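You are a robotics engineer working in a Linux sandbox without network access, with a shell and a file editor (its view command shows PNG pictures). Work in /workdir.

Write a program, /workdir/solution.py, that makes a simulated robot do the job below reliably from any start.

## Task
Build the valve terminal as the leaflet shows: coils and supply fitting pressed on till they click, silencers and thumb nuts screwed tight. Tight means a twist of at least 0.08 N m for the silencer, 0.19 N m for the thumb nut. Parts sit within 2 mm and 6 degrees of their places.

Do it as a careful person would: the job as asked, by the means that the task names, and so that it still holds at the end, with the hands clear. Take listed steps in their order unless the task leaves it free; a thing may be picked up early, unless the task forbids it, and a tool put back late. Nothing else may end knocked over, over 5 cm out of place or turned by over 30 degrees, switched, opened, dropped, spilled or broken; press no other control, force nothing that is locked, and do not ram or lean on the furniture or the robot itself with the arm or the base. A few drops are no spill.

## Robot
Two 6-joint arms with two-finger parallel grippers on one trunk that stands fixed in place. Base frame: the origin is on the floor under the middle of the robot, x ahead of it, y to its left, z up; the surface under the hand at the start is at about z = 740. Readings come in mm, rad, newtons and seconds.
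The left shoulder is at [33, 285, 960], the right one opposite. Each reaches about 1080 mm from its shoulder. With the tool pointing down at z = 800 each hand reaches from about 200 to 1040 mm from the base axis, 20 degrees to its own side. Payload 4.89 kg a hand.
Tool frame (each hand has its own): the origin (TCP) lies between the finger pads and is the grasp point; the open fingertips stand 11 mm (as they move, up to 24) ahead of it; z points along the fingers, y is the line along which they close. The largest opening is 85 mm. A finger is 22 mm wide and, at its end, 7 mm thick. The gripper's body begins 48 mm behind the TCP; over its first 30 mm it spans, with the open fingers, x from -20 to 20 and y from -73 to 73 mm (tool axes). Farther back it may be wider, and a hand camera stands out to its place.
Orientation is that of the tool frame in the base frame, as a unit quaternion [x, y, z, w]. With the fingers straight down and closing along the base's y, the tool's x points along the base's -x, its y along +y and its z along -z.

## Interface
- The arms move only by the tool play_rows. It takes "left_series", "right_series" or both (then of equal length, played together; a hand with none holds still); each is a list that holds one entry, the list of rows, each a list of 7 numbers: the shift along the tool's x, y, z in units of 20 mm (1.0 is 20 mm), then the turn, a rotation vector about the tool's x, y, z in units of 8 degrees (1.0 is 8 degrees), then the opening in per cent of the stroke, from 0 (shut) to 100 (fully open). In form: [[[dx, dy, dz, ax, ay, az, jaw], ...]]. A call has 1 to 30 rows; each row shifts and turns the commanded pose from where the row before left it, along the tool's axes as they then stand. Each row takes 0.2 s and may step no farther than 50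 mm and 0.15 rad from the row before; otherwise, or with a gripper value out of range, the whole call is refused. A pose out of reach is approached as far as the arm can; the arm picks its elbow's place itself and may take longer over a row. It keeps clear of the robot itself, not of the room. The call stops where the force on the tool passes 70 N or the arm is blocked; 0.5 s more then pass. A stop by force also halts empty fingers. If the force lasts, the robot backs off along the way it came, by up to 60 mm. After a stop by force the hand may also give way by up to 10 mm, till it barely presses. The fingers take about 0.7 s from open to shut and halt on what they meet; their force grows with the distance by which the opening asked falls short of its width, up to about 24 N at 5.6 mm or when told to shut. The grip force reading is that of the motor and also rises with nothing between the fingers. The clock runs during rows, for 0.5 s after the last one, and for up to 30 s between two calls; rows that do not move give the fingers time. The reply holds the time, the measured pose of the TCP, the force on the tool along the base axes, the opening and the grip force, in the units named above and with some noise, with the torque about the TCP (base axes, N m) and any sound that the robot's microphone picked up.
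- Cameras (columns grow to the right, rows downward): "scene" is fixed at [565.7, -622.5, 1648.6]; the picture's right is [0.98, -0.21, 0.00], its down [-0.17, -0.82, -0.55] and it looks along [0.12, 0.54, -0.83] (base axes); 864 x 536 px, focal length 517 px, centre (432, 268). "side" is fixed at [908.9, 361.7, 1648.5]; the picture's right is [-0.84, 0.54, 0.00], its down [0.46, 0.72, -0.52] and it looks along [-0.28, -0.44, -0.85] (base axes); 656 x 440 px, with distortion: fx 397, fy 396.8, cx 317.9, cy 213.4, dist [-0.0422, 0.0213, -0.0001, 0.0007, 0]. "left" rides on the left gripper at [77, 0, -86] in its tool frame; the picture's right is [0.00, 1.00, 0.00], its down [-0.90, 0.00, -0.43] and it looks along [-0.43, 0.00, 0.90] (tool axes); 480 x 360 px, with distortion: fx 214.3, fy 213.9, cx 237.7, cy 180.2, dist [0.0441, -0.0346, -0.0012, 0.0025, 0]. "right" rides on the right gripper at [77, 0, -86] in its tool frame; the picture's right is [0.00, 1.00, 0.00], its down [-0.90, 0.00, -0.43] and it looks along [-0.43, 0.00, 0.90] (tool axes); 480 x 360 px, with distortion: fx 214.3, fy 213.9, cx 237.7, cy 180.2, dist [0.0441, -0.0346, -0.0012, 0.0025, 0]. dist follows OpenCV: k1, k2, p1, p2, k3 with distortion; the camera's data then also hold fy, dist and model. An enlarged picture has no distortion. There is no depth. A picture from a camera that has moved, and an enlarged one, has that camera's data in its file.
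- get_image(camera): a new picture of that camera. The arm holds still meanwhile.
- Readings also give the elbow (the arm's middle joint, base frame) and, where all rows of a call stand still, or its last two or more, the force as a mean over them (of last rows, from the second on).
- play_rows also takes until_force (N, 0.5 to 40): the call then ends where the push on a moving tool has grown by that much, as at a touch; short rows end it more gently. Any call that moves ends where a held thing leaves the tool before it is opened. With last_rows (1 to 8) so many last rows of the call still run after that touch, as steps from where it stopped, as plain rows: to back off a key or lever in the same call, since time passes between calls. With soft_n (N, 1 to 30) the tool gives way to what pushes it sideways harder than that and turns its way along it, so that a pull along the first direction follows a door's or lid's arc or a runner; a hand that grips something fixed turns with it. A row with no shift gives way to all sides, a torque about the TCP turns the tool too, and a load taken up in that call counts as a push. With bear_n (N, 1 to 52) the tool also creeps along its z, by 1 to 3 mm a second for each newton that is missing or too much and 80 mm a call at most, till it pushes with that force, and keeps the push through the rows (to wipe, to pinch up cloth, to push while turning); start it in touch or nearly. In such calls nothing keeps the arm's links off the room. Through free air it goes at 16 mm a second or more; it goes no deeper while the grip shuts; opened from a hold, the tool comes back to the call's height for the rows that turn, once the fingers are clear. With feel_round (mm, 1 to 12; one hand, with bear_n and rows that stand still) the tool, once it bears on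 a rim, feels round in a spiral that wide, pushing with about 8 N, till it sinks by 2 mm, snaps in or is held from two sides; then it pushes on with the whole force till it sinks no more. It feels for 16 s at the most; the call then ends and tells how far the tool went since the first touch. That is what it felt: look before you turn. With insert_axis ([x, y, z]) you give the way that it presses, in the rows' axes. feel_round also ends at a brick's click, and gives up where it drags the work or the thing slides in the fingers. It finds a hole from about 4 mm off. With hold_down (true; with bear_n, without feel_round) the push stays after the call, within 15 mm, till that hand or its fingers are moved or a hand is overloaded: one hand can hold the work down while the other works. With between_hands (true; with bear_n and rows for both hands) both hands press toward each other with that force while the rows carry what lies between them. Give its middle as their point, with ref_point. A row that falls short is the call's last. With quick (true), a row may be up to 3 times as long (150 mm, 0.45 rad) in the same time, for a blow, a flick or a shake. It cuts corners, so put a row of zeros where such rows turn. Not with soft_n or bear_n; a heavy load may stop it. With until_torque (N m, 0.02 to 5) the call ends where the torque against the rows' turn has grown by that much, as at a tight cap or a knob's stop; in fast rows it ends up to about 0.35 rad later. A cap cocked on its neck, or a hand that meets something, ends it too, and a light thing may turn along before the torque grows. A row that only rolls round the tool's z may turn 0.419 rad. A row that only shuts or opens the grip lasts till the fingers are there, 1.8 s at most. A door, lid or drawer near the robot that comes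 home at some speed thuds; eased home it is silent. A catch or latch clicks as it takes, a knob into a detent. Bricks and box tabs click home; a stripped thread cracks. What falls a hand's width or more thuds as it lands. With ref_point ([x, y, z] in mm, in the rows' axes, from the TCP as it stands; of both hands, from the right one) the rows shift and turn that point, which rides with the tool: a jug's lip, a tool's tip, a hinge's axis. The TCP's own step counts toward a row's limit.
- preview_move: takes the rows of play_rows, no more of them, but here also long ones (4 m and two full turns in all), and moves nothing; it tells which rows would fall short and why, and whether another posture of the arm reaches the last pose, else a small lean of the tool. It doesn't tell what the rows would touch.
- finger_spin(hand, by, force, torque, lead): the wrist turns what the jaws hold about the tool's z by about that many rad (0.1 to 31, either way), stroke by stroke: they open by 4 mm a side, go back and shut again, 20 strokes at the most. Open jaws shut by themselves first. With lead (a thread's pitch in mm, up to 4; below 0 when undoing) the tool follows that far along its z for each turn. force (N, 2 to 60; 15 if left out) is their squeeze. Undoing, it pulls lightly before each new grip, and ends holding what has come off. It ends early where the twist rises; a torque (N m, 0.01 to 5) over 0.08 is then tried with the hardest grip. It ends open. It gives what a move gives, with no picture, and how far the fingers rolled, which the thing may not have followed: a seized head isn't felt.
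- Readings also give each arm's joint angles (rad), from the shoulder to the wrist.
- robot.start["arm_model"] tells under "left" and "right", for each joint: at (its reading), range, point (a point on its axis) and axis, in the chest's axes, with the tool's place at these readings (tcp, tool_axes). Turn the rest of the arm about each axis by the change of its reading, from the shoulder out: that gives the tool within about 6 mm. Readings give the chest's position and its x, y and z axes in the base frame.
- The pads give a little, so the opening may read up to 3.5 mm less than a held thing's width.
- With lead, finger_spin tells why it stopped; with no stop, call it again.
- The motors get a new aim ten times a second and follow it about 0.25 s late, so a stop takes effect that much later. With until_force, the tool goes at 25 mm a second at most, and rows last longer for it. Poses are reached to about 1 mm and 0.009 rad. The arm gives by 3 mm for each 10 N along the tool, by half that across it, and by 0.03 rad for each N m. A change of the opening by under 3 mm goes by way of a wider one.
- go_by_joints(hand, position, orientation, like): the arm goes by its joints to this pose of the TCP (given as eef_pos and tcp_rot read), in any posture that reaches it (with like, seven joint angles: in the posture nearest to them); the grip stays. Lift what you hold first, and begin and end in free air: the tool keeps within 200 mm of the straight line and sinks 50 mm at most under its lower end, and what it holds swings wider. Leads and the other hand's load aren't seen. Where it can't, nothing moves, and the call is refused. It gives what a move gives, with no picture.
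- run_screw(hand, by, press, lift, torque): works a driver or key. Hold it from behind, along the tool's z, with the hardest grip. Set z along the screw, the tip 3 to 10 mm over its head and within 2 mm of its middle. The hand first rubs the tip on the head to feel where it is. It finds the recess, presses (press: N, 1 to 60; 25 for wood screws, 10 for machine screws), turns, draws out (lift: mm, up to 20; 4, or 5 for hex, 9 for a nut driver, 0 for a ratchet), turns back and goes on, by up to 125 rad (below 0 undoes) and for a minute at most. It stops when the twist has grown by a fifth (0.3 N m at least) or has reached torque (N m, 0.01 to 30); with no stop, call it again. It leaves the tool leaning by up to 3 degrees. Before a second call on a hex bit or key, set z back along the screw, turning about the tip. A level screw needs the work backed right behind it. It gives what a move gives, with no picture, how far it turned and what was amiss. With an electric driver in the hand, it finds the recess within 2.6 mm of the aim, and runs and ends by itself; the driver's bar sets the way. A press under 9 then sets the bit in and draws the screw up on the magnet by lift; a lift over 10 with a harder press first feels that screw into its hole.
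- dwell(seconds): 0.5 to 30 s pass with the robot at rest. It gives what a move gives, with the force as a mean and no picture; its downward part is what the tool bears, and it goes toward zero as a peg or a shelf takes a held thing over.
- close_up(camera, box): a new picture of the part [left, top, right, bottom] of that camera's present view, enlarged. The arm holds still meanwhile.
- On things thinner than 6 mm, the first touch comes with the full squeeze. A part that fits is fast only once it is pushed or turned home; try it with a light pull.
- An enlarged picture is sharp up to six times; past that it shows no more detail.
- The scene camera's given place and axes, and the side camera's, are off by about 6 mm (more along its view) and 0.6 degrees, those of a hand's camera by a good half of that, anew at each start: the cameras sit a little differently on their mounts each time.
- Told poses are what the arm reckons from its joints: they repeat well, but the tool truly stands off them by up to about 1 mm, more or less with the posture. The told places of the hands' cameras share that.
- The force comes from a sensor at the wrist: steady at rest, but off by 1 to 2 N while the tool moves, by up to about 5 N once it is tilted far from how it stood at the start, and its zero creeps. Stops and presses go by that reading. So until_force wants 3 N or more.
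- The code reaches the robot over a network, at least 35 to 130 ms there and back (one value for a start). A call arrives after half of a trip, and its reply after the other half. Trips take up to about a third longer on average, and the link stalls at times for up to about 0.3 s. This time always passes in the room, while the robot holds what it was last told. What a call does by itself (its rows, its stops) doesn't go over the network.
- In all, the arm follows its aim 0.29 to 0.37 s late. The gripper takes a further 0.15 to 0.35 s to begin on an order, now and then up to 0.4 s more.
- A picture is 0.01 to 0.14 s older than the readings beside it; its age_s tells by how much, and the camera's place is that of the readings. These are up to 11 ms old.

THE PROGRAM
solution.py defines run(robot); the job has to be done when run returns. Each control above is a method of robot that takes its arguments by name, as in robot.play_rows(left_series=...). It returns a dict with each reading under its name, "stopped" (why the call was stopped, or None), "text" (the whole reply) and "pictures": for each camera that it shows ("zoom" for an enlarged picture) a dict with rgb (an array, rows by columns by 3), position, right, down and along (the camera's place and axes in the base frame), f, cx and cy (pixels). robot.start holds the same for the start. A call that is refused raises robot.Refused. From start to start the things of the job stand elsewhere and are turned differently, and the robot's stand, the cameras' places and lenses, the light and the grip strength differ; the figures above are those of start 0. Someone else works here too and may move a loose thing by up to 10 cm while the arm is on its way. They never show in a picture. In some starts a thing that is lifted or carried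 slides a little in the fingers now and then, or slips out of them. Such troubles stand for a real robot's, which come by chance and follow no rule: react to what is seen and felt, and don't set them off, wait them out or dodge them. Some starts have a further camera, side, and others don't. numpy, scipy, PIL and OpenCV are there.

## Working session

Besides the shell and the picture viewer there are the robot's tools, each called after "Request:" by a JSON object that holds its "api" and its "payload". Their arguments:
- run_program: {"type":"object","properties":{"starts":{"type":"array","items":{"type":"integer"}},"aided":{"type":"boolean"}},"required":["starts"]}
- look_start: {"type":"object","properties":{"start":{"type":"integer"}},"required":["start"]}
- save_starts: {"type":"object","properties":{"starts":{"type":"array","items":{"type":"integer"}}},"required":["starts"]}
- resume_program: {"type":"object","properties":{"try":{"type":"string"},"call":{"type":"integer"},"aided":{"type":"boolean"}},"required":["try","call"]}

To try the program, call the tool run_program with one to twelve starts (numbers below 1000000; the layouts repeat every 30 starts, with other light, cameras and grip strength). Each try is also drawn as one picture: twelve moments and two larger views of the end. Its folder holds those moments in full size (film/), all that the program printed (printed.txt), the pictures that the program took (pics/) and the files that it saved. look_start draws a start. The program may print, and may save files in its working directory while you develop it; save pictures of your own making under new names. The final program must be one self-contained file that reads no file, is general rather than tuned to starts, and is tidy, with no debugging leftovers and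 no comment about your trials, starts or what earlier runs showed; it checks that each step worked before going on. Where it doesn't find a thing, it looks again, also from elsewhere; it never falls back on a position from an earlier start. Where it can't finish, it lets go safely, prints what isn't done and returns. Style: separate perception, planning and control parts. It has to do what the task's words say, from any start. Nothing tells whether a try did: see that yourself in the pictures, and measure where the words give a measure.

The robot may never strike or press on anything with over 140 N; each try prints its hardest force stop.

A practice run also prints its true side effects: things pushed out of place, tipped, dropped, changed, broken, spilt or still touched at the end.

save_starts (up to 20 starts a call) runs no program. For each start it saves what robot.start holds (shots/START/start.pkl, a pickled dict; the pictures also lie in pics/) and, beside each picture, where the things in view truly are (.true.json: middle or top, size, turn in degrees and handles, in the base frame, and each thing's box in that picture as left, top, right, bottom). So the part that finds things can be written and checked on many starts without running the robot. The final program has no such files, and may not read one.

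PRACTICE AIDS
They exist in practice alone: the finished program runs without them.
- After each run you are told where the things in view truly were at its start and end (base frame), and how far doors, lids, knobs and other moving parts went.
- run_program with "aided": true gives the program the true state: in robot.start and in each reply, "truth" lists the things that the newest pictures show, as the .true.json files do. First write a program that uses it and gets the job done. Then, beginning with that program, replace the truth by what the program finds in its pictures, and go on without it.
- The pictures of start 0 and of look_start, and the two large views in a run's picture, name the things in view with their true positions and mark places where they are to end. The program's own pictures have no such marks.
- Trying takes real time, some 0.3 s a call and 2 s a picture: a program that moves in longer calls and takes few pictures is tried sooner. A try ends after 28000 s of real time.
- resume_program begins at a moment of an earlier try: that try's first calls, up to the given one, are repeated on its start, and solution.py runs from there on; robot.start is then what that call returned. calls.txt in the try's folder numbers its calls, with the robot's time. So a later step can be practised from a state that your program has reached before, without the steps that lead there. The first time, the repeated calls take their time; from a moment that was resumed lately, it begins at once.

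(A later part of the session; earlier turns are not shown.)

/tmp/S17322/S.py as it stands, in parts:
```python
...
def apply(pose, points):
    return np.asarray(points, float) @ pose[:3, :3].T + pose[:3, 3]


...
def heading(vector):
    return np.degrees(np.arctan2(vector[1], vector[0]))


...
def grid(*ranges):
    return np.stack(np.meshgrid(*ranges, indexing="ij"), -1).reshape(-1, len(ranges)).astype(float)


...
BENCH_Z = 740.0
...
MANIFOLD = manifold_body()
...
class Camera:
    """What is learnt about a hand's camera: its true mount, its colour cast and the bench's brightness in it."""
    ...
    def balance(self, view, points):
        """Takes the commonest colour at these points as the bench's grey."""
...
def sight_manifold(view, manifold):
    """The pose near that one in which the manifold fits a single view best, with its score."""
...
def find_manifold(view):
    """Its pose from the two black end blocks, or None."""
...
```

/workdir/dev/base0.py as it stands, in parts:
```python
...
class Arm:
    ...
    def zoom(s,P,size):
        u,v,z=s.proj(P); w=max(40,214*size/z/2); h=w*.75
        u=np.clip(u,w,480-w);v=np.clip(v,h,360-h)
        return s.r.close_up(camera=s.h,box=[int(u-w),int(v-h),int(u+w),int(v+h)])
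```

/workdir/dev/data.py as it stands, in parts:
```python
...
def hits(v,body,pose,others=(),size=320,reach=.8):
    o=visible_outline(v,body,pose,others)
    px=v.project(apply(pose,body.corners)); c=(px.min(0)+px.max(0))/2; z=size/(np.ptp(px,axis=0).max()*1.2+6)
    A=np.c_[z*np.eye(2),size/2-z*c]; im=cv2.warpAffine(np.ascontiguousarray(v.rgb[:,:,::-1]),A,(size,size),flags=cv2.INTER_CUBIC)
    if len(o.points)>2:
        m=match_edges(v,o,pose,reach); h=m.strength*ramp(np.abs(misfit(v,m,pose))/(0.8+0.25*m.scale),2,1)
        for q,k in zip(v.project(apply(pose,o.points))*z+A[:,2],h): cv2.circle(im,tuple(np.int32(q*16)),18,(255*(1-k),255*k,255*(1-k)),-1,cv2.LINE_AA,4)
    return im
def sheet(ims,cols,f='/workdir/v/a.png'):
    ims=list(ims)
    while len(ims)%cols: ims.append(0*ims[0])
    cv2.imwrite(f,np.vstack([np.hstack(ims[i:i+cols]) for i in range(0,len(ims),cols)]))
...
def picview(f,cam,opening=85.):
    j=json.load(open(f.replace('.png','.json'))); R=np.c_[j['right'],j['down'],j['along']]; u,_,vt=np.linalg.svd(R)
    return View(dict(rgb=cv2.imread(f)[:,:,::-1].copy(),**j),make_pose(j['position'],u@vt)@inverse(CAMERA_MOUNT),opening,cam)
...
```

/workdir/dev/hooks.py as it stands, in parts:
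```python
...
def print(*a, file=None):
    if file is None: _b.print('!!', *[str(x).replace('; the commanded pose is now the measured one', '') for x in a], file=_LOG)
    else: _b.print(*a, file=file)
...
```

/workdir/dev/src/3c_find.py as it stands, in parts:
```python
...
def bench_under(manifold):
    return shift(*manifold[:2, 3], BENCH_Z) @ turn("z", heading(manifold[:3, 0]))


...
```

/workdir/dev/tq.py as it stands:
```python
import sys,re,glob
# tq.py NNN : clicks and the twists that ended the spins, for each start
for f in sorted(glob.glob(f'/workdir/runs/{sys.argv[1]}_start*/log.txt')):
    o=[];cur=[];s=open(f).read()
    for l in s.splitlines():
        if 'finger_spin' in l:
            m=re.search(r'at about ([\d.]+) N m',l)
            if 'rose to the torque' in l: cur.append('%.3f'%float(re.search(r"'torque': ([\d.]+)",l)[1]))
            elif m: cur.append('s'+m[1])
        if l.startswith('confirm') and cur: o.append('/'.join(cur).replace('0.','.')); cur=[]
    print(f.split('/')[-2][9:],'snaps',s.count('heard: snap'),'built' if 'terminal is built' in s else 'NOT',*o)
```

Request:
{"api": "run_program", "payload": {"starts": [229,230,231,232,233,234,235,236,237,238,239,240]}}

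```text
start 229: the program ran to its end; ended at 1449 s after 486 calls; force stops 0; side effects: none; picture: runs/038_start229/film.png
truly, at the start (base frame, mm): seal plate middle [670.0, 422.0, 748.0], turned -81.0 degrees; blue valve middle [742.0, 119.0, 760.0], turned -157.0 degrees; seal plate middle [793.0, 349.0, 742.0], turned -87.0 degrees; red valve middle [800.0, 419.0, 760.0], turned -64.0 degrees; seal plate middle [672.0, 319.0, 751.0], turned -85.0 degrees; gold valve middle [874.0, 230.0, 760.0], turned -109.0 degrees; seal plate middle [695.0, 245.0, 753.0], turned -80.0 degrees; blue valve middle [964.0, 352.0, 760.0], turned -125.0 degrees; clamp bar middle [679.0, 30.0, 754.0], turned -92.0 degrees; solenoid coil middle [726.0, -327.0, 754.0], turned -16.0 degrees; solenoid coil middle [855.0, -309.0, 754.0], turned 175.0 degrees; solenoid coil middle [633.0, -80.0, 754.0], turned 119.0 degrees; solenoid coil middle [1031.0, -289.0, 754.0], turned 66.0 degrees; silencer middle [731.0, -82.0, 761.0], turned -116.0 degrees; thumb nut middle [875.0, -167.0, 747.0], turned -18.0 degrees; silencer middle [940.0, -219.0, 761.0], turned -63.0 degrees
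truly, at the end (base frame, mm): seal plate middle [822.0, -12.0, 766.0], turned -90.0 degrees; blue valve middle [836.0, 102.0, 789.0], turned -89.0 degrees; seal plate middle [822.0, 64.0, 766.0], turned -90.0 degrees; red valve middle [837.0, 64.0, 789.0], turned -90.0 degrees; seal plate middle [822.0, 26.0, 766.0], turned -90.0 degrees; gold valve middle [837.0, 26.0, 789.0], turned -90.0 degrees; seal plate middle [822.0, 102.0, 766.0], turned -90.0 degrees; blue valve middle [837.0, -12.0, 789.0], turned -90.0 degrees; clamp bar middle [820.0, 45.0, 802.0], turned -90.0 degrees; solenoid coil middle [869.0, 64.0, 797.0], turned -90.0 degrees; solenoid coil middle [869.0, 26.0, 797.0], turned -90.0 degrees; solenoid coil middle [868.0, 102.0, 797.0], turned -89.0 degrees; solenoid coil middle [869.0, -12.0, 797.0], turned -90.0 degrees; silencer middle [850.0, 182.0, 785.0], turned -104.0 degrees; thumb nut middle [820.0, 145.0, 812.0], turned -36.0 degrees; silencer middle [850.0, -92.0, 785.0], turned -54.0 degrees

start 230: the program ran to its end; ended at 1369 s after 477 calls; force stops 0; side effects: none; picture: runs/038_start230/film.png
truly, at the start (base frame, mm): seal plate middle [598.0, 345.0, 753.0], turned -90.0 degrees; blue valve middle [829.0, 89.0, 760.0], turned 161.0 degrees; seal plate middle [598.0, 295.0, 753.0], turned -90.0 degrees; red valve middle [521.0, 286.0, 760.0], turned 178.0 degrees; seal plate middle [598.0, 245.0, 753.0], turned -90.0 degrees; gold valve middle [559.0, 421.0, 760.0], turned 67.0 degrees; seal plate middle [598.0, 195.0, 753.0], turned -90.0 degrees; blue valve middle [760.0, 353.0, 760.0], turned 4.0 degrees; clamp bar middle [583.0, -5.0, 754.0], turned -90.0 degrees; solenoid coil middle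 [665.0, -268.0, 754.0], turned -63.0 degrees; solenoid coil middle [650.0, -94.0, 754.0], turned -3.0 degrees; solenoid coil middle [851.0, -8.0, 754.0], turned 40.0 degrees; solenoid coil middle [533.0, -273.0, 754.0], turned -145.0 degrees; silencer middle [832.0, -178.0, 761.0], turned 169.0 degrees; thumb nut middle [705.0, -359.0, 747.0], turned 134.0 degrees; silencer middle [864.0, -313.0, 761.0], turned 106.0 degrees
truly, at the end (base frame, mm): seal plate middle [722.0, 52.0, 766.0], turned -90.0 degrees; blue valve middle [737.0, 52.0, 789.0], turned -90.0 degrees; seal plate middle [722.0, -63.0, 766.0], turned -90.0 degrees; red valve middle [737.0, 14.0, 789.0], turned -89.0 degrees; seal plate middle [722.0, -24.0, 766.0], turned -90.0 degrees; gold valve middle [736.0, -24.0, 789.0], turned -90.0 degrees; seal plate middle [722.0, 14.0, 766.0], turned -90.0 degrees; blue valve middle [737.0, -62.0, 789.0], turned -90.0 degrees; clamp bar middle [720.0, -5.0, 802.0], turned -90.0 degrees; solenoid coil middle [769.0, 52.0, 797.0], turned -90.0 degrees; solenoid coil middle [769.0, 15.0, 797.0], turned -89.0 degrees; solenoid coil middle [769.0, -62.0, 797.0], turned -90.0 degrees; solenoid coil middle [768.0, -24.0, 797.0], turned -90.0 degrees; silencer middle [750.0, 132.0, 785.0], turned 135.0 degrees; thumb nut middle [720.0, -105.0, 812.0], turned 115.0 degrees; silencer middle [750.0, -142.0, 785.0], turned 113.0 degrees

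start 231: the program ran to its end; ended at 1394 s after 466 calls; force stops 0; side effects: none; picture: runs/038_start231/film.png
truly, at the start (base frame, mm): seal plate middle [596.0, 370.0, 744.0], turned -98.0 degrees; blue valve middle [752.0, -55.0, 760.0], turned 179.0 degrees; seal plate middle [672.0, 219.0, 742.0], turned -87.0 degrees; red valve middle [694.0, 342.0, 760.0], turned 163.0 degrees; seal plate middle [543.0, 283.0, 753.0], turned -91.0 degrees; gold valve middle [787.0, 85.0, 760.0], turned -33.0 degrees; seal plate middle [599.0, 150.0, 742.0], turned -56.0 degrees; blue valve middle [769.0, 242.0, 760.0], turned -26.0 degrees; clamp bar middle [525.0, -21.0, 754.0], turned -81.0 degrees; solenoid coil middle [751.0, -346.0, 754.0], turned 82.0 degrees; solenoid coil middle [611.0, -237.0, 754.0], turned 113.0 degrees; solenoid coil middle [591.0, -101.0, 754.0], turned -152.0 degrees; solenoid coil middle [917.0, -270.0, 754.0], turned -72.0 degrees; silencer middle [669.0, -209.0, 761.0], turned 19.0 degrees; thumb nut middle [689.0, -282.0, 747.0], turned 119.0 degrees; silencer middle [749.0, -249.0, 761.0], turned 112.0 degrees
truly, at the end (base frame, mm): seal plate middle [672.0, -62.0, 766.0], turned -90.0 degrees; blue valve middle [686.0, 52.0, 789.0], turned -90.0 degrees; seal plate middle [672.0, 14.0, 766.0], turned -90.0 degrees; red valve middle [686.0, 14.0, 789.0], turned -90.0 degrees; seal plate middle [672.0, -24.0, 766.0], turned -90.0 degrees; gold valve middle [686.0, -24.0, 789.0], turned -90.0 degrees; seal plate middle [672.0, 52.0, 766.0], turned -90.0 degrees; blue valve middle [686.0, -62.0, 789.0], turned -89.0 degrees; clamp bar middle [670.0, -5.0, 802.0], turned -90.0 degrees; solenoid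 coil middle [718.0, -24.0, 797.0], turned -90.0 degrees; solenoid coil middle [718.0, -62.0, 797.0], turned -90.0 degrees; solenoid coil middle [718.0, 52.0, 797.0], turned -90.0 degrees; solenoid coil middle [718.0, 14.0, 797.0], turned -90.0 degrees; silencer middle [700.0, 132.0, 785.0], turned -24.0 degrees; thumb nut middle [670.0, 95.0, 812.0], turned 35.0 degrees; silencer middle [700.0, -142.0, 785.0], turned 102.0 degrees

start 232: the program ran to its end; ended at 1426 s after 486 calls; force stops 0; side effects: none; picture: runs/038_start232/film.png
truly, at the start (base frame, mm): seal plate middle [621.0, 302.0, 752.0], turned -95.0 degrees; blue valve middle [702.0, 190.0, 760.0], turned 35.0 degrees; seal plate middle [578.0, 263.0, 752.0], turned -90.0 degrees; red valve middle [761.0, 341.0, 760.0], turned -178.0 degrees; seal plate middle [637.0, 96.0, 742.0], turned -66.0 degrees; gold valve middle [532.0, 41.0, 760.0], turned -164.0 degrees; seal plate middle [599.0, 172.0, 753.0], turned -94.0 degrees; blue valve middle [786.0, 210.0, 760.0], turned 168.0 degrees; clamp bar middle [643.0, -97.0, 743.0], turned -93.0 degrees; solenoid coil middle [687.0, -399.0, 754.0], turned -13.0 degrees; solenoid coil middle [869.0, -41.0, 754.0], turned 149.0 degrees; solenoid coil middle [675.0, -308.0, 754.0], turned -71.0 degrees; solenoid coil middle [772.0, -327.0, 754.0], turned -20.0 degrees; silencer middle [667.0, -236.0, 761.0], turned 70.0 degrees; thumb nut middle [839.0, -285.0, 747.0], turned -95.0 degrees; silencer middle [828.0, -198.0, 761.0], turned -165.0 degrees
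truly, at the end (base frame, mm): seal plate middle [722.0, -74.0, 766.0], turned -90.0 degrees; blue valve middle [737.0, -112.0, 789.0], turned -90.0 degrees; seal plate middle [722.0, -112.0, 766.0], turned -90.0 degrees; red valve middle [737.0, -36.0, 789.0], turned -90.0 degrees; seal plate middle [722.0, 2.0, 766.0], turned -90.0 degrees; gold valve middle [736.0, -74.0, 789.0], turned -89.0 degrees; seal plate middle [722.0, -36.0, 766.0], turned -90.0 degrees; blue valve middle [736.0, 2.0, 789.0], turned -89.0 degrees; clamp bar middle [720.0, -56.0, 802.0], turned -90.0 degrees; solenoid coil middle [768.0, -74.0, 797.0], turned -89.0 degrees; solenoid coil middle [769.0, -112.0, 797.0], turned -90.0 degrees; solenoid coil middle [768.0, 3.0, 797.0], turned -89.0 degrees; solenoid coil middle [769.0, -36.0, 797.0], turned -89.0 degrees; silencer middle [750.0, 82.0, 785.0], turned 39.0 degrees; thumb nut middle [720.0, 45.0, 812.0], turned -167.0 degrees; silencer middle [750.0, -192.0, 785.0], turned 167.0 degrees

start 233: the program ran to its end; ended at 1677 s after 588 calls; force stops 0; side effects: none; picture: runs/038_start233/film.png
truly, at the start (base frame, mm): seal plate middle [832.0, 460.0, 742.0], turned -101.0 degrees; blue valve middle [640.0, 405.0, 760.0], turned -4.0 degrees; seal plate middle [793.0, 378.0, 742.0], turned -128.0 degrees; red valve middle [924.0, 256.0, 760.0], turned 152.0 degrees; seal plate middle [707.0, 237.0, 742.0], turned -97.0 degrees; gold valve middle [625.0, 225.0, 760.0], turned 161.0 degrees; seal plate middle [690.0, 302.0, 753.0], turned -88.0 degrees; blue valve middle [939.0, 56.0, 760.0], turned 7.0 degrees; clamp bar middle [748.0, 18.0, 743.0], turned -85.0 degrees; solenoid coil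 middle [1061.0, -159.0, 754.0], turned 151.0 degrees; solenoid coil middle [888.0, -26.0, 754.0], turned 76.0 degrees; solenoid coil middle [650.0, -142.0, 754.0], turned -15.0 degrees; solenoid coil middle [777.0, -181.0, 754.0], turned 22.0 degrees; silencer middle [852.0, -284.0, 761.0], turned 157.0 degrees; thumb nut middle [914.0, -127.0, 747.0], turned 27.0 degrees; silencer middle [726.0, -162.0, 761.0], turned 30.0 degrees
truly, at the end (base frame, mm): seal plate middle [822.0, 38.0, 766.0], turned -89.0 degrees; blue valve middle [836.0, 152.0, 789.0], turned -89.0 degrees; seal plate middle [822.0, 152.0, 766.0], turned -90.0 degrees; red valve middle [837.0, 114.0, 789.0], turned -90.0 degrees; seal plate middle [822.0, 114.0, 766.0], turned -90.0 degrees; gold valve middle [837.0, 76.0, 789.0], turned -90.0 degrees; seal plate middle [822.0, 76.0, 766.0], turned -90.0 degrees; blue valve middle [836.0, 38.0, 789.0], turned -90.0 degrees; clamp bar middle [820.0, 95.0, 802.0], turned 90.0 degrees; solenoid coil middle [869.0, 76.0, 797.0], turned -90.0 degrees; solenoid coil middle [868.0, 38.0, 797.0], turned -90.0 degrees; solenoid coil middle [868.0, 153.0, 797.0], turned -89.0 degrees; solenoid coil middle [869.0, 114.0, 797.0], turned -91.0 degrees; silencer middle [850.0, -42.0, 785.0], turned 97.0 degrees; thumb nut middle [820.0, -5.0, 812.0], turned 11.0 degrees; silencer middle [850.0, 232.0, 785.0], turned 45.0 degrees

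start 234: the program ran to its end; ended at 1426 s after 484 calls; force stops 0; side effects: none; picture: runs/038_start234/film.png
truly, at the start (base frame, mm): seal plate middle [601.0, 299.0, 753.0], turned -92.0 degrees; blue valve middle [570.0, 370.0, 760.0], turned -54.0 degrees; seal plate middle [601.0, 240.0, 753.0], turned -90.0 degrees; red valve middle [828.0, 330.0, 760.0], turned 36.0 degrees; seal plate middle [694.0, 130.0, 742.0], turned -59.0 degrees; gold valve middle [743.0, 191.0, 760.0], turned 87.0 degrees; seal plate middle [596.0, 186.0, 753.0], turned -96.0 degrees; blue valve middle [856.0, 5.0, 760.0], turned 5.0 degrees; clamp bar middle [583.0, -55.0, 754.0], turned -90.0 degrees; solenoid coil middle [635.0, -129.0, 754.0], turned 70.0 degrees; solenoid coil middle [652.0, -303.0, 754.0], turned -130.0 degrees; solenoid coil middle [660.0, 14.0, 754.0], turned -158.0 degrees; solenoid coil middle [827.0, -160.0, 754.0], turned 94.0 degrees; silencer middle [529.0, 18.0, 761.0], turned 138.0 degrees; thumb nut middle [809.0, -78.0, 747.0], turned 138.0 degrees; silencer middle [522.0, -400.0, 761.0], turned 67.0 degrees
truly, at the end (base frame, mm): seal plate middle [722.0, -112.0, 766.0], turned -90.0 degrees; blue valve middle [736.0, 2.0, 789.0], turned -90.0 degrees; seal plate middle [722.0, -36.0, 766.0], turned -90.0 degrees; red valve middle [737.0, -36.0, 789.0], turned -89.0 degrees; seal plate middle [722.0, -74.0, 766.0], turned -90.0 degrees; gold valve middle [737.0, -74.0, 789.0], turned -89.0 degrees; seal plate middle [722.0, 2.0, 766.0], turned -90.0 degrees; blue valve middle [736.0, -112.0, 789.0], turned -90.0 degrees; clamp bar middle [720.0, -55.0, 802.0], turned -90.0 degrees; solenoid coil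 middle [769.0, -73.0, 797.0], turned -90.0 degrees; solenoid coil middle [768.0, 2.0, 797.0], turned -89.0 degrees; solenoid coil middle [768.0, -112.0, 797.0], turned -90.0 degrees; solenoid coil middle [769.0, -36.0, 797.0], turned -90.0 degrees; silencer middle [750.0, 82.0, 785.0], turned 97.0 degrees; thumb nut middle [720.0, -155.0, 812.0], turned 108.0 degrees; silencer middle [750.0, -192.0, 785.0], turned 54.0 degrees

start 235: the program ran to its end; ended at 1743 s after 544 calls; force stops 0; side effects: none; picture: runs/038_start235/film.png
truly, at the start (base frame, mm): seal plate middle [570.0, 345.0, 742.0], turned -90.0 degrees; blue valve middle [430.0, 372.0, 760.0], turned 11.0 degrees; seal plate middle [568.0, 294.0, 742.0], turned -100.0 degrees; red valve middle [649.0, 209.0, 760.0], turned -106.0 degrees; seal plate middle [521.0, 245.0, 752.0], turned -91.0 degrees; gold valve middle [661.0, 298.0, 760.0], turned 43.0 degrees; seal plate middle [532.0, 126.0, 742.0], turned -105.0 degrees; blue valve middle [741.0, 167.0, 760.0], turned -176.0 degrees; clamp bar middle [459.0, -20.0, 750.0], turned -108.0 degrees; solenoid coil middle [743.0, 13.0, 754.0], turned 58.0 degrees; solenoid coil middle [556.0, -13.0, 754.0], turned -107.0 degrees; solenoid coil middle [696.0, 113.0, 754.0], turned 93.0 degrees; solenoid coil middle [632.0, -346.0, 754.0], turned 131.0 degrees; silencer middle [667.0, -217.0, 761.0], turned -38.0 degrees; thumb nut middle [827.0, -306.0, 747.0], turned -132.0 degrees; silencer middle [531.0, -211.0, 761.0], turned 63.0 degrees
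truly, at the end (base frame, mm): seal plate middle [622.0, 52.0, 766.0], turned -90.0 degrees; blue valve middle [636.0, -62.0, 789.0], turned -90.0 degrees; seal plate middle [622.0, 14.0, 766.0], turned -90.0 degrees; red valve middle [636.0, 14.0, 789.0], turned -90.0 degrees; seal plate middle [622.0, -63.0, 766.0], turned -90.0 degrees; gold valve middle [636.0, -24.0, 789.0], turned -90.0 degrees; seal plate middle [622.0, -24.0, 766.0], turned -90.0 degrees; blue valve middle [637.0, 52.0, 789.0], turned -91.0 degrees; clamp bar middle [620.0, -5.0, 802.0], turned -90.0 degrees; solenoid coil middle [668.0, 14.0, 797.0], turned -90.0 degrees; solenoid coil middle [669.0, 51.0, 797.0], turned -91.0 degrees; solenoid coil middle [668.0, -62.0, 797.0], turned -90.0 degrees; solenoid coil middle [668.0, -24.0, 797.0], turned -90.0 degrees; silencer middle [650.0, -142.0, 785.0], turned -29.0 degrees; thumb nut middle [620.0, -105.0, 812.0], turned -147.0 degrees; silencer middle [650.0, 132.0, 785.0], turned 42.0 degrees

start 236: the program ran to its end; ended at 1505 s after 519 calls; force stops 0; side effects: none; picture: runs/038_start236/film.png
truly, at the start (base frame, mm): seal plate middle [696.0, 397.0, 753.0], turned -94.0 degrees; blue valve middle [956.0, 192.0, 760.0], turned 163.0 degrees; seal plate middle [647.0, 332.0, 742.0], turned -88.0 degrees; red valve middle [1004.0, 304.0, 760.0], turned -60.0 degrees; seal plate middle [698.0, 295.0, 753.0], turned -90.0 degrees; gold valve middle [822.0, 296.0, 760.0], turned 95.0 degrees; seal plate middle [699.0, 210.0, 742.0], turned -83.0 degrees; blue valve middle [800.0, 397.0, 760.0], turned -83.0 degrees; clamp bar middle [680.0, 59.0, 754.0], turned -91.0 degrees; solenoid coil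 middle [913.0, -327.0, 754.0], turned -169.0 degrees; solenoid coil middle [746.0, -66.0, 754.0], turned -149.0 degrees; solenoid coil middle [851.0, -200.0, 754.0], turned -56.0 degrees; solenoid coil middle [814.0, -308.0, 754.0], turned 69.0 degrees; silencer middle [724.0, -123.0, 761.0], turned -111.0 degrees; thumb nut middle [747.0, 69.0, 747.0], turned -119.0 degrees; silencer middle [732.0, -269.0, 761.0], turned 148.0 degrees
truly, at the end (base frame, mm): seal plate middle [822.0, 25.0, 766.0], turned -90.0 degrees; blue valve middle [837.0, -12.0, 789.0], turned -89.0 degrees; seal plate middle [822.0, -12.0, 766.0], turned -90.0 degrees; red valve middle [837.0, 64.0, 789.0], turned -90.0 degrees; seal plate middle [822.0, 63.0, 766.0], turned -90.0 degrees; gold valve middle [837.0, 26.0, 789.0], turned -90.0 degrees; seal plate middle [822.0, 101.0, 766.0], turned -90.0 degrees; blue valve middle [836.0, 102.0, 789.0], turned -90.0 degrees; clamp bar middle [820.0, 45.0, 802.0], turned -90.0 degrees; solenoid coil middle [869.0, 26.0, 797.0], turned -91.0 degrees; solenoid coil middle [868.0, 102.0, 797.0], turned -90.0 degrees; solenoid coil middle [869.0, 64.0, 797.0], turned -91.0 degrees; solenoid coil middle [869.0, -12.0, 797.0], turned -90.0 degrees; silencer middle [850.0, 182.0, 785.0], turned -75.0 degrees; thumb nut middle [820.0, 145.0, 812.0], turned -138.0 degrees; silencer middle [850.0, -92.0, 785.0], turned 152.0 degrees

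start 237: the program ran to its end; ended at 117 s after 38 calls; force stops 0; side effects: none; picture: runs/038_start237/film.png
truly, at the start (base frame, mm): seal plate middle [751.0, 355.0, 742.0], turned -115.0 degrees; blue valve middle [939.0, 308.0, 760.0], turned -162.0 degrees; seal plate middle [693.0, 289.0, 753.0], turned -83.0 degrees; red valve middle [986.0, 65.0, 760.0], turned 168.0 degrees; seal plate middle [649.0, 241.0, 744.0], turned -102.0 degrees; gold valve middle [996.0, 369.0, 760.0], turned -3.0 degrees; seal plate middle [677.0, 147.0, 742.0], turned -108.0 degrees; blue valve middle [823.0, 241.0, 760.0], turned -37.0 degrees; clamp bar middle [714.0, -18.0, 750.0], turned -72.0 degrees; solenoid coil middle [739.0, -196.0, 754.0], turned -94.0 degrees; solenoid coil middle [824.0, -242.0, 754.0], turned -81.0 degrees; solenoid coil middle [779.0, -312.0, 754.0], turned 114.0 degrees; solenoid coil middle [908.0, 12.0, 754.0], turned -158.0 degrees; silencer middle [781.0, -382.0, 761.0], turned 89.0 degrees; thumb nut middle [720.0, -313.0, 747.0], turned -174.0 degrees; silencer middle [909.0, -121.0, 761.0], turned 11.0 degrees
truly, at the end (base frame, mm): seal plate middle [751.0, 355.0, 742.0], turned -115.0 degrees; blue valve middle [939.0, 308.0, 760.0], turned -162.0 degrees; seal plate middle [693.0, 289.0, 753.0], turned -83.0 degrees; red valve middle [986.0, 65.0, 760.0], turned 168.0 degrees; seal plate middle [649.0, 241.0, 744.0], turned -102.0 degrees; gold valve middle [996.0, 369.0, 760.0], turned -3.0 degrees; seal plate middle [677.0, 147.0, 742.0], turned -108.0 degrees; blue valve middle [823.0, 241.0, 760.0], turned -37.0 degrees; clamp bar middle [714.0, -18.0, 750.0], turned -72.0 degrees;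 solenoid coil middle [739.0, -196.0, 754.0], turned -94.0 degrees; solenoid coil middle [824.0, -242.0, 754.0], turned -81.0 degrees; solenoid coil middle [779.0, -312.0, 754.0], turned 114.0 degrees; solenoid coil middle [908.0, 12.0, 754.0], turned -158.0 degrees; silencer middle [781.0, -382.0, 761.0], turned 89.0 degrees; thumb nut middle [720.0, -313.0, 747.0], turned -174.0 degrees; silencer middle [909.0, -121.0, 761.0], turned 11.0 degrees

start 238: the program ran to its end; ended at 1548 s after 521 calls; force stops 0; side effects: none; picture: runs/038_start238/film.png
truly, at the start (base frame, mm): seal plate middle [789.0, 429.0, 742.0], turned -90.0 degrees; blue valve middle [725.0, 100.0, 760.0], turned 174.0 degrees; seal plate middle [698.0, 412.0, 753.0], turned -108.0 degrees; red valve middle [930.0, 298.0, 760.0], turned -168.0 degrees; seal plate middle [750.0, 339.0, 742.0], turned -89.0 degrees; gold valve middle [841.0, 330.0, 760.0], turned -143.0 degrees; seal plate middle [690.0, 251.0, 742.0], turned -100.0 degrees; blue valve middle [908.0, 469.0, 760.0], turned -79.0 degrees; clamp bar middle [685.0, 84.0, 754.0], turned -91.0 degrees; solenoid coil middle [750.0, -157.0, 754.0], turned 28.0 degrees; solenoid coil middle [775.0, -98.0, 754.0], turned -179.0 degrees; solenoid coil middle [729.0, -44.0, 754.0], turned 148.0 degrees; solenoid coil middle [768.0, 82.0, 754.0], turned -172.0 degrees; silencer middle [630.0, 18.0, 761.0], turned -79.0 degrees; thumb nut middle [837.0, -172.0, 747.0], turned -153.0 degrees; silencer middle [910.0, -51.0, 761.0], turned 150.0 degrees
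truly, at the end (base frame, mm): seal plate middle [822.0, 38.0, 766.0], turned -90.0 degrees; blue valve middle [837.0, 151.0, 789.0], turned -90.0 degrees; seal plate middle [822.0, 152.0, 766.0], turned -90.0 degrees; red valve middle [836.0, 114.0, 789.0], turned -90.0 degrees; seal plate middle [822.0, 76.0, 766.0], turned -90.0 degrees; gold valve middle [836.0, 76.0, 789.0], turned -90.0 degrees; seal plate middle [822.0, 114.0, 766.0], turned -90.0 degrees; blue valve middle [836.0, 38.0, 789.0], turned -90.0 degrees; clamp bar middle [820.0, 96.0, 802.0], turned -90.0 degrees; solenoid coil middle [868.0, 114.0, 797.0], turned -90.0 degrees; solenoid coil middle [869.0, 152.0, 797.0], turned -90.0 degrees; solenoid coil middle [868.0, 76.0, 797.0], turned -90.0 degrees; solenoid coil middle [868.0, 38.0, 797.0], turned -90.0 degrees; silencer middle [850.0, 232.0, 785.0], turned -79.0 degrees; thumb nut middle [820.0, 195.0, 812.0], turned -176.0 degrees; silencer middle [850.0, -42.0, 785.0], turned 151.0 degrees

start 239: the program ran to its end; ended at 1874 s after 612 calls; force stops 0; side effects: none; picture: runs/038_start239/film.png
truly, at the start (base frame, mm): seal plate middle [679.0, 381.0, 742.0], turned -93.0 degrees; blue valve middle [766.0, 232.0, 760.0], turned 4.0 degrees; seal plate middle [677.0, 281.0, 752.0], turned -89.0 degrees; red valve middle [912.0, 152.0, 760.0], turned -19.0 degrees; seal plate middle [732.0, 114.0, 742.0], turned -96.0 degrees; gold valve middle [816.0, 378.0, 760.0], turned 85.0 degrees; seal plate middle [675.0, 226.0, 752.0], turned -97.0 degrees; blue valve middle [933.0, 336.0, 760.0], turned -73.0 degrees; clamp bar middle [646.0, 16.0, 743.0], turned -90.0 degrees; solenoid coil middle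 [977.0, -299.0, 754.0], turned 6.0 degrees; solenoid coil middle [819.0, -221.0, 754.0], turned -26.0 degrees; solenoid coil middle [718.0, -14.0, 754.0], turned 41.0 degrees; solenoid coil middle [963.0, -237.0, 754.0], turned -78.0 degrees; silencer middle [903.0, -144.0, 761.0], turned 59.0 degrees; thumb nut middle [902.0, 25.0, 747.0], turned 110.0 degrees; silencer middle [745.0, -85.0, 761.0], turned -102.0 degrees
truly, at the end (base frame, mm): seal plate middle [822.0, 52.0, 766.0], turned -90.0 degrees; blue valve middle [836.0, -62.0, 789.0], turned -90.0 degrees; seal plate middle [822.0, -62.0, 766.0], turned 90.0 degrees; red valve middle [837.0, 14.0, 789.0], turned -91.0 degrees; seal plate middle [822.0, 14.0, 766.0], turned -90.0 degrees; gold valve middle [837.0, -24.0, 789.0], turned -90.0 degrees; seal plate middle [822.0, -24.0, 766.0], turned -90.0 degrees; blue valve middle [836.0, 52.0, 789.0], turned -90.0 degrees; clamp bar middle [820.0, -5.0, 802.0], turned -90.0 degrees; solenoid coil middle [868.0, -62.0, 797.0], turned -90.0 degrees; solenoid coil middle [869.0, 13.0, 797.0], turned -90.0 degrees; solenoid coil middle [869.0, -24.0, 797.0], turned -90.0 degrees; solenoid coil middle [868.0, 52.0, 797.0], turned -90.0 degrees; silencer middle [850.0, -142.0, 785.0], turned 85.0 degrees; thumb nut middle [820.0, 95.0, 812.0], turned 78.0 degrees; silencer middle [850.0, 132.0, 785.0], turned -92.0 degrees

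start 240: the program ran to its end; ended at 1385 s after 461 calls; force stops 0; side effects: none; picture: runs/038_start240/film.png
truly, at the start (base frame, mm): seal plate middle [706.0, 272.0, 742.0], turned -99.0 degrees; blue valve middle [820.0, -70.0, 760.0], turned -10.0 degrees; seal plate middle [590.0, 195.0, 753.0], turned -86.0 degrees; red valve middle [645.0, -60.0, 760.0], turned 27.0 degrees; seal plate middle [642.0, 145.0, 748.0], turned -92.0 degrees; gold valve middle [744.0, 151.0, 760.0], turned -26.0 degrees; seal plate middle [599.0, 62.0, 742.0], turned -91.0 degrees; blue valve middle [903.0, 213.0, 760.0], turned -118.0 degrees; clamp bar middle [576.0, -86.0, 754.0], turned -87.0 degrees; solenoid coil middle [744.0, -366.0, 754.0], turned -59.0 degrees; solenoid coil middle [706.0, -316.0, 754.0], turned 97.0 degrees; solenoid coil middle [815.0, -238.0, 754.0], turned -156.0 degrees; solenoid coil middle [626.0, -169.0, 754.0], turned -150.0 degrees; silencer middle [680.0, -469.0, 761.0], turned 16.0 degrees; thumb nut middle [691.0, -390.0, 747.0], turned 52.0 degrees; silencer middle [536.0, -184.0, 761.0], turned -70.0 degrees
truly, at the end (base frame, mm): seal plate middle [722.0, -124.0, 766.0], turned -90.0 degrees; blue valve middle [736.0, -162.0, 789.0], turned -90.0 degrees; seal plate middle [722.0, -48.0, 766.0], turned -90.0 degrees; red valve middle [737.0, -86.0, 789.0], turned -89.0 degrees; seal plate middle [722.0, -162.0, 766.0], turned -90.0 degrees; gold valve middle [736.0, -125.0, 789.0], turned -90.0 degrees; seal plate middle [722.0, -86.0, 766.0], turned -90.0 degrees; blue valve middle [736.0, -48.0, 789.0], turned -89.0 degrees; clamp bar middle [720.0, -105.0, 802.0], turned -90.0 degrees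; solenoid coil middle [769.0, -85.0, 797.0], turned -89.0 degrees; solenoid coil middle [768.0, -162.0, 797.0], turned -89.0 degrees; solenoid coil middle [768.0, -125.0, 797.0], turned -90.0 degrees; solenoid coil middle [768.0, -47.0, 797.0], turned -89.0 degrees; silencer middle [750.0, 32.0, 785.0], turned 54.0 degrees; thumb nut middle [720.0, -205.0, 812.0], turned -1.0 degrees; silencer middle [750.0, -242.0, 785.0], turned 11.0 degrees
```

```bash
cd /workdir/dev; ./sum.sh 038; python tq.py 038; cut -c1-200 ../runs/038_start237/log.txt; ls ../runs/038_start237/pics; cat src/3b_calib.py
```

```text
--- 038_start229 == call 485 built 18 sim 1444s real 1608s cpu 128s
485 b18 !! The valve terminal is built.
--- 038_start230 == call 476 built 18 sim 1364s real 1448s cpu 97s
234 b8 the left : the held thing left the tool)
476 b18 !! The valve terminal is built.
--- 038_start231 == call 465 built 18 sim 1389s real 1422s cpu 88s
465 b18 !! The valve terminal is built.
--- 038_start232 == call 485 built 18 sim 1421s real 1565s cpu 125s
485 b18 !! The valve terminal is built.
--- 038_start233 == call 587 built 18 sim 1672s real 1771s cpu 144s
105 b2 the right : the held thing left the tool)
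284 b9 the left : the held thing left the tool)
339 b11 the coil isn't where it was
433 b14 the right : the held thing left the tool)
587 b18 !! The valve terminal is built.
--- 038_start234 == call 483 built 18 sim 1422s real 1485s cpu 103s
483 b18 !! The valve terminal is built.
--- 038_start235 == call 543 built 18 sim 1738s real 1829s cpu 136s
361 b15 the clamp bar has slid too far in the fingers
543 b18 !! The valve terminal is built.
--- 038_start236 == call 518 built 18 sim 1499s real 1623s cpu 110s
 survey 17 supply fitting[822.  45. 753.]t0s0.00
388 b14 the fingers missed the coil
518 b18 !! The valve terminal is built.
--- 038_start237 
 !! Giving up: the right camera's pictures don't match the manifold
 !! Not done: everything.
--- 038_start238 == call 520 built 18 sim 1543s real 1823s cpu 179s
520 b18 !! The valve terminal is built.
--- 038_start239 == call 611 built 18 sim 1868s real 1981s cpu 154s
57 b0 the fingers missed the supply fitting
397 b14 the coil slipped out
397 b14 the right : the held thing left the tool)
505 b17 the thumb nut isn't where it was
611 b18 !! The valve terminal is built.
--- 038_start240 == call 460 built 18 sim 1381s real 1521s cpu 99s
460 b18 !! The valve terminal is built.
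229 snaps 5 built .090/.135 .090/.135 .200/.245 .200/.245
230 snaps 5 built .090/.135 .090/.135 .200/.245 .200/.245
231 snaps 5 built .090/.135 .090/.135 .200/.245 .200/.245
232 snaps 5 built .090/.135 .090/.135 .200/.245 .200/.245
233 snaps 5 built .090/.135 .090/.135 .200/.245 .200/.245
234 snaps 5 built .090/.135 .090/.135 .200/.245 .200/.245
235 snaps 5 built .090/.135 .090/.135 .200/.245 .200/.220
236 snaps 5 built .090/.135 .090/.135 .200/.245 .200/.245
237 snaps 0 NOT
238 snaps 5 built .090/.135 .090/.135 .200/.245 .200/.245
239 snaps 5 built .090/.135 .090/.135 .200/.245 .200/.245
240 snaps 5 built .090/.135 .090/.135 .200/.245 .200/.245
   #1 2s l 9  [ 449.2  519.8 1049.8] F [ 0.1 -0.2  0.1] Tz 0.01 w 85.1 
   #2 4s r 6  [ 719.7    0.2 1059.6] F [ 0.2  0.2 -0.6] Tz 0.0 w 85.1 
   #4 7s r 5  [ 841.8   -2.7 1060.8] F [-0.3 -0.4 -0.3] Tz 0.06 w 85.1 
   #6 10s r 7  [803.4  -2.7 932.6] F [ 0.6 -0.7 -0.1] Tz 0.08 w 85.1 
   #9 14s r 14  [823.  -58.3 924.8] F [0.7 0.1 0.3] Tz 0.03 w 85.1 
   #11 19s r 21  [824.6  53.1 926. ] F [-0.3 -0.2 -0.8] Tz 0.02 w 85.1 
   #13 26s r 30  [800.4  10.3 915.7] F [-0.1 -0.1 -0.3] Tz 0.01 w 85.1 
   #14 26s r 1  [800.4  10.4 915.7] F [ 0.   0.1 -0.4] Tz 0.0 w 85.1 
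   #16 32s r 25  [ 953.6 -332.7  993.8] F [-0.2  0.  -0.2] Tz 0.0 w 85.1 
   #18 42s r 13  [806.2   8.1 932.4] F [-0.3 -1.1 -0.5] Tz 0.08 w 85.1 
   #20 45s r 14  [825.7 -59.2 925.5] F [ 0.3 -0.1 -0.5] Tz 0.03 w 85.1 
   #22 49s r 16  [824.7  52.9 925. ] F [-0.1 -0.3 -1.1] Tz 0.02 w 85.1 
   #24 56s r 27  [811.2  20.4 915.3] F [-0.1  0.2 -0.6] Tz 0.01 w 85.1 
   #26 60s r 20  [ 870.4 -332.4  983.8] F [-0.4 -0.4 -0.4] Tz 0.0 w 85.1 
   #28 75s r 12  [803.6   3.7 932.1] F [-0.9 -1.2  0.1] Tz 0.09 w 85.1 
   #30 79s r 14  [824.6 -59.9 925.4] F [-0.1  0.   0.1] Tz 0.02 w 85.1 
   #32 84s r 19  [824.7  54.  924.2] F [-0.6 -0.6 -0.9] Tz 0.03 w 85.1 
   #34 90s r 29  [803.8  15.5 916.2] F [ 0.2 -0.2 -0.7] Tz 0.0 w 85.1 
   #36 95s r 22  [ 904.7 -332.9  984.4] F [ 0.1  0.1 -0.9] Tz 0.0 w 85.1 
!! Giving up: the right camera's pictures don't match the manifold
   #38 117s r 16  [ 451.2 -521.6 1050.2] F [ 0.2  0.1 -0.3] Tz 0.0 w 85.1 
!! Not done: everything.
000_left.json
000_left.png
000_right.json
000_right.png
000_scene.json
000_scene.png
000_side.json
000_side.png
003_zoom.json
003_zoom.png
006_zoom.json
006_zoom.png
008_zoom.json
008_zoom.png
009_zoom.json
009_zoom.png
012_zoom.json
012_zoom.png
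015_zoom.json
015_zoom.png
019_zoom.json
019_zoom.png
022_zoom.json
022_zoom.png
025_zoom.json
025_zoom.png
027_zoom.json
027_zoom.png
030_zoom.json
030_zoom.png
033_zoom.json
033_zoom.png
035_zoom.json
035_zoom.png
038_zoom.json
038_zoom.png
040_zoom.json
040_zoom.png
043_zoom.json
043_zoom.png
046_zoom.json
046_zoom.png
049_zoom.json
049_zoom.png
@dataclass
class Camera:
    """What is learnt about a hand's camera: its true mount, its colour cast and the bench's brightness in it."""
    mount: np.ndarray = field(default_factory=CAMERA_MOUNT.copy)
    tint: np.ndarray = field(default_factory=lambda: np.ones(3))
    level: float = 140.0

    def balance(self, view, points):
        """Takes the commonest colour at these points as the bench's grey."""
        u, v = np.int32(view.project(points[view.shows(points)])).T
        colours = np.float32(cv2.blur(view.rgb, (3, 3))[v, u]) + 0.01
        light = colours.mean(1)
        self.level = float(np.percentile(light, 60))
        usual = np.abs(light - self.level) < 0.15 * self.level
        self.tint = np.median(colours[usual] / light[usual, None], axis=0)


def sight_manifold(view, manifold):
    """The pose near that one in which the manifold fits a single view best, with its score."""
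    best = (manifold, 0.0)
    for x, y in ((0, 0), (8, 0), (-8, 0), (0, 10), (0, -10), (16, 0), (-16, 0)):
        if best[1] < 0.8:
            found = fit(MANIFOLD, manifold @ shift(x, y), [view], (20, 20, 10, 0.01, 0.01, 0.05), (12, 8, 4, 2, 1))
            best = max(best, found, key=lambda result: result[1])
    return best


def calibrate(camera, views, manifold, pad_view):
    """Finds the camera's mount from views of the manifold and of the pads.
    Returns the manifold's pose, or None if the views don't agree."""
    sightings = [(view, *sight_manifold(view, manifold)) for view in views]
    good = [sighting for sighting in sightings if sighting[2] > max(SURE, *(score - 0.15 for *_, score in sightings))]
    if len(good) < 3:
        return None
    views, poses, scores = zip(*good)
    pad_body, scales = pads(pad_view.opening), np.tile([1, 1, 1, 0.002, 0.002, 0.002], 2)
    for pad_reach in (None, 3, 1.2, 0.8):
        found = [(view, match_edges(view, visible_outline(view, MANIFOLD, pose), pose, 0.8), None)
                 for view, pose in zip(views, poses)]
        if pad_reach:
            outline = pad_body.outline(camera.mount[:3, 3])
            tips = outline.points[:, 2] > tip_reach(pad_view.opening) - 8
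            matches = match_edges(pad_view, Outline(*(a[tips] for a in outline)), pad_view.tool, pad_reach)
            found.append((pad_view, matches._replace(strength=2 * matches.strength), pad_view.tool))
        mount = camera.mount

        def errors(x):
            camera.mount, pose = moved(mount, (x * scales)[:6]), moved(manifold, (x * scales)[6:])
            edges = [m.strength * misfit(view, m, pose if fixed is None else fixed) for view, m, fixed in found]
            return np.concatenate([*edges, 0.05 * x, [0.5 * (pose[2, 3] - MANIFOLD_HEIGHT - BENCH_Z)]])

        x = least_squares(errors, np.zeros(12), loss="soft_l1", f_scale=0.6, max_nfev=25).x
        camera.mount, manifold = moved(mount, (x * scales)[:6]), moved(manifold, (x * scales)[6:])
        poses = [manifold] * len(views)
    score = fit(MANIFOLD, manifold, views, reaches=(1,))[1]
    if score < np.mean(scores) - 0.06 or abs(manifold[2, 3] - MANIFOLD_HEIGHT - BENCH_Z) > 3.5:
        return None
    return shift(*manifold[:3, 3]) @ turn("z", heading(manifold[:3, 0]))


def blobs(view, paint, z, areas):
    """The middles, at height z, of the patches of that paint whose area in mm2 lies in the given range."""
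    mask = np.uint8(likeness(cv2.blur(view.colours, (3, 3)))[paint] > 0.5)
    _, _, stats, middles = cv2.connectedComponentsWithStats(mask)
    points = view.at_height(middles, z)
    across, down = view.at_height(middles + (1, 0), z) - points, view.at_height(middles + (0, 1), z) - points
    area = stats[:, cv2.CC_STAT_AREA] * norm(np.cross(across, down))
    wanted = (area > areas[0]) & (area < areas[1]) & (np.arange(len(area)) > 0)
    return points[wanted][view.shows(points[wanted])]


def find_manifold(view):
    """Its pose from the two black end blocks, or None."""
    height, best = BENCH_Z + MANIFOLD_HEIGHT, (None, 0.4)
    for a, b in itertools.permutations(blobs(view, BLACK, height, (2500, 16000)), 2):
        if abs(norm(a - b) - 239) < 35:
            guess = shift(*(a + b) / 2) @ turn("z", heading(a - b) - 90) @ shift(-6)
            found = fit(MANIFOLD, guess, [view], (30, 30, 8, 0.01, 0.01, 1), (20, 12, 8, 4, 3, 2))
            best = max(best, found, key=lambda result: result[1])
    return best[0]
```

```bash
cd /workdir/dev; cat tcal.py; export OMP_NUM_THREADS=1 OPENBLAS_NUM_THREADS=1; cat > t.py <<'E'
from data import *
fs=sorted(glob.glob('/workdir/runs/038_start237/pics/*zoom.png'))
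cam=Camera(); V=[picview(f,cam) for f in fs]
bench=grid(np.arange(580,920,10),np.arange(-280,281,10),[BENCH_Z]); cam.balance(V[0],bench); print(cam.level,cam.tint)
M=find_manifold(V[0]); print(M[:3,3],heading(M[:3,0]))
cam.balance(V[2],apply(bench_under(M),grid(range(-200,140,10),range(-280,281,10),[0]))); print(cam.level,cam.tint)
ims=[hits(V[0],MANIFOLD,M,size=480)]
for i in (3,4,5,6,8,9,10,11,13,14,15,16):
    p,s=sight_manifold(V[i],M); print(i,p[:3,3],round(heading(p[:3,0]),1),round(s,2))
    if i<7: ims.append(hits(V[i],MANIFOLD,p,size=480))
ims.append(cv2.resize(V[7].rgb[:,:,::-1],(480,480)))
sheet(ims,3)
E
python t.py
```

```text
from data import *
import time
def calsets(r):
    fs=sorted(glob.glob(r+'/pics/*_zoom.png'))[:27]; cam=Camera()
    V=[picview(f,cam) for f in fs]; cam.balance(V[0],grid(np.arange(580,921,10),np.arange(-280,281,10),[BENCH_Z])); M=find_manifold(V[0])
    for i in (2,18):
        cam=Camera(); V=[picview(f,cam) for f in fs[i:i+6]]
        cam.balance(V[0],apply(bench_under(M), grid(range(-200, 140, 10), range(-280, 281, 10), [0])))
        M=(yield cam,V[1:5],M,V[5])
if __name__=='__main__':
  for pat in sys.argv[1:]:
    for r in sorted(glob.glob('/workdir/runs/'+pat)):
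        if not os.path.exists(r+'/d000_views.pkl'): continue
        g=calsets(r); a=next(g); out=[r.split('/')[-1],a[2][:3,3].round(),round(heading(a[2][:3,0]),1)]
        for k in range(2):
            cam,vs,M,pv=a; sc=[fit(MANIFOLD, M, [view], (20, 20, 10, 0.01, 0.01, 0.05), (12, 8, 4, 2, 1)) for view in vs]
            t=time.time(); M2=calibrate(cam,vs,M,pv); out+=[np.array([x[1] for x in sc]),"NONE" if M2 is None else M2[:3,3].round(1),round(fit(MANIFOLD,M if M2 is None else M2,vs,reaches=(1,))[1],2),f'{time.time()-t:.0f}s']
            if os.environ.get('V'): print([step_between(M,x[0])[:3] for x in sc])
            if k==0: a=g.send(M if M2 is None else M2)
        print(*out,flush=True)
159.00999450683594 [0.48 1.03 1.48]
[821.05  -2.74 761.73] -0.002785016899766475
169.34332275390625 [0.49 1.04 1.47]
3 [821.55  -1.91 763.15] -0.1 0.46
4 [817.78  -4.15 762.36] 0.0 0.33
5 [823.61  -3.44 762.55] -0.1 0.42
6 [819.38  -7.67 762.49] -0.0 0.25
8 [823.48  -2.87 762.87] -0.1 0.48
9 [819.6   -1.57 760.48] 0.3 0.44
10 [823.57  -3.58 762.58] -0.1 0.4
11 [818.01  -6.25 762.58] -0.0 0.22
13 [822.49  -2.33 763.3 ] -0.1 0.44
14 [818.52  -3.02 762.37] 0.1 0.37
15 [823.54  -3.29 762.74] -0.1 0.42
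16 [818.41  -7.16 762.46] -0.0 0.22
```

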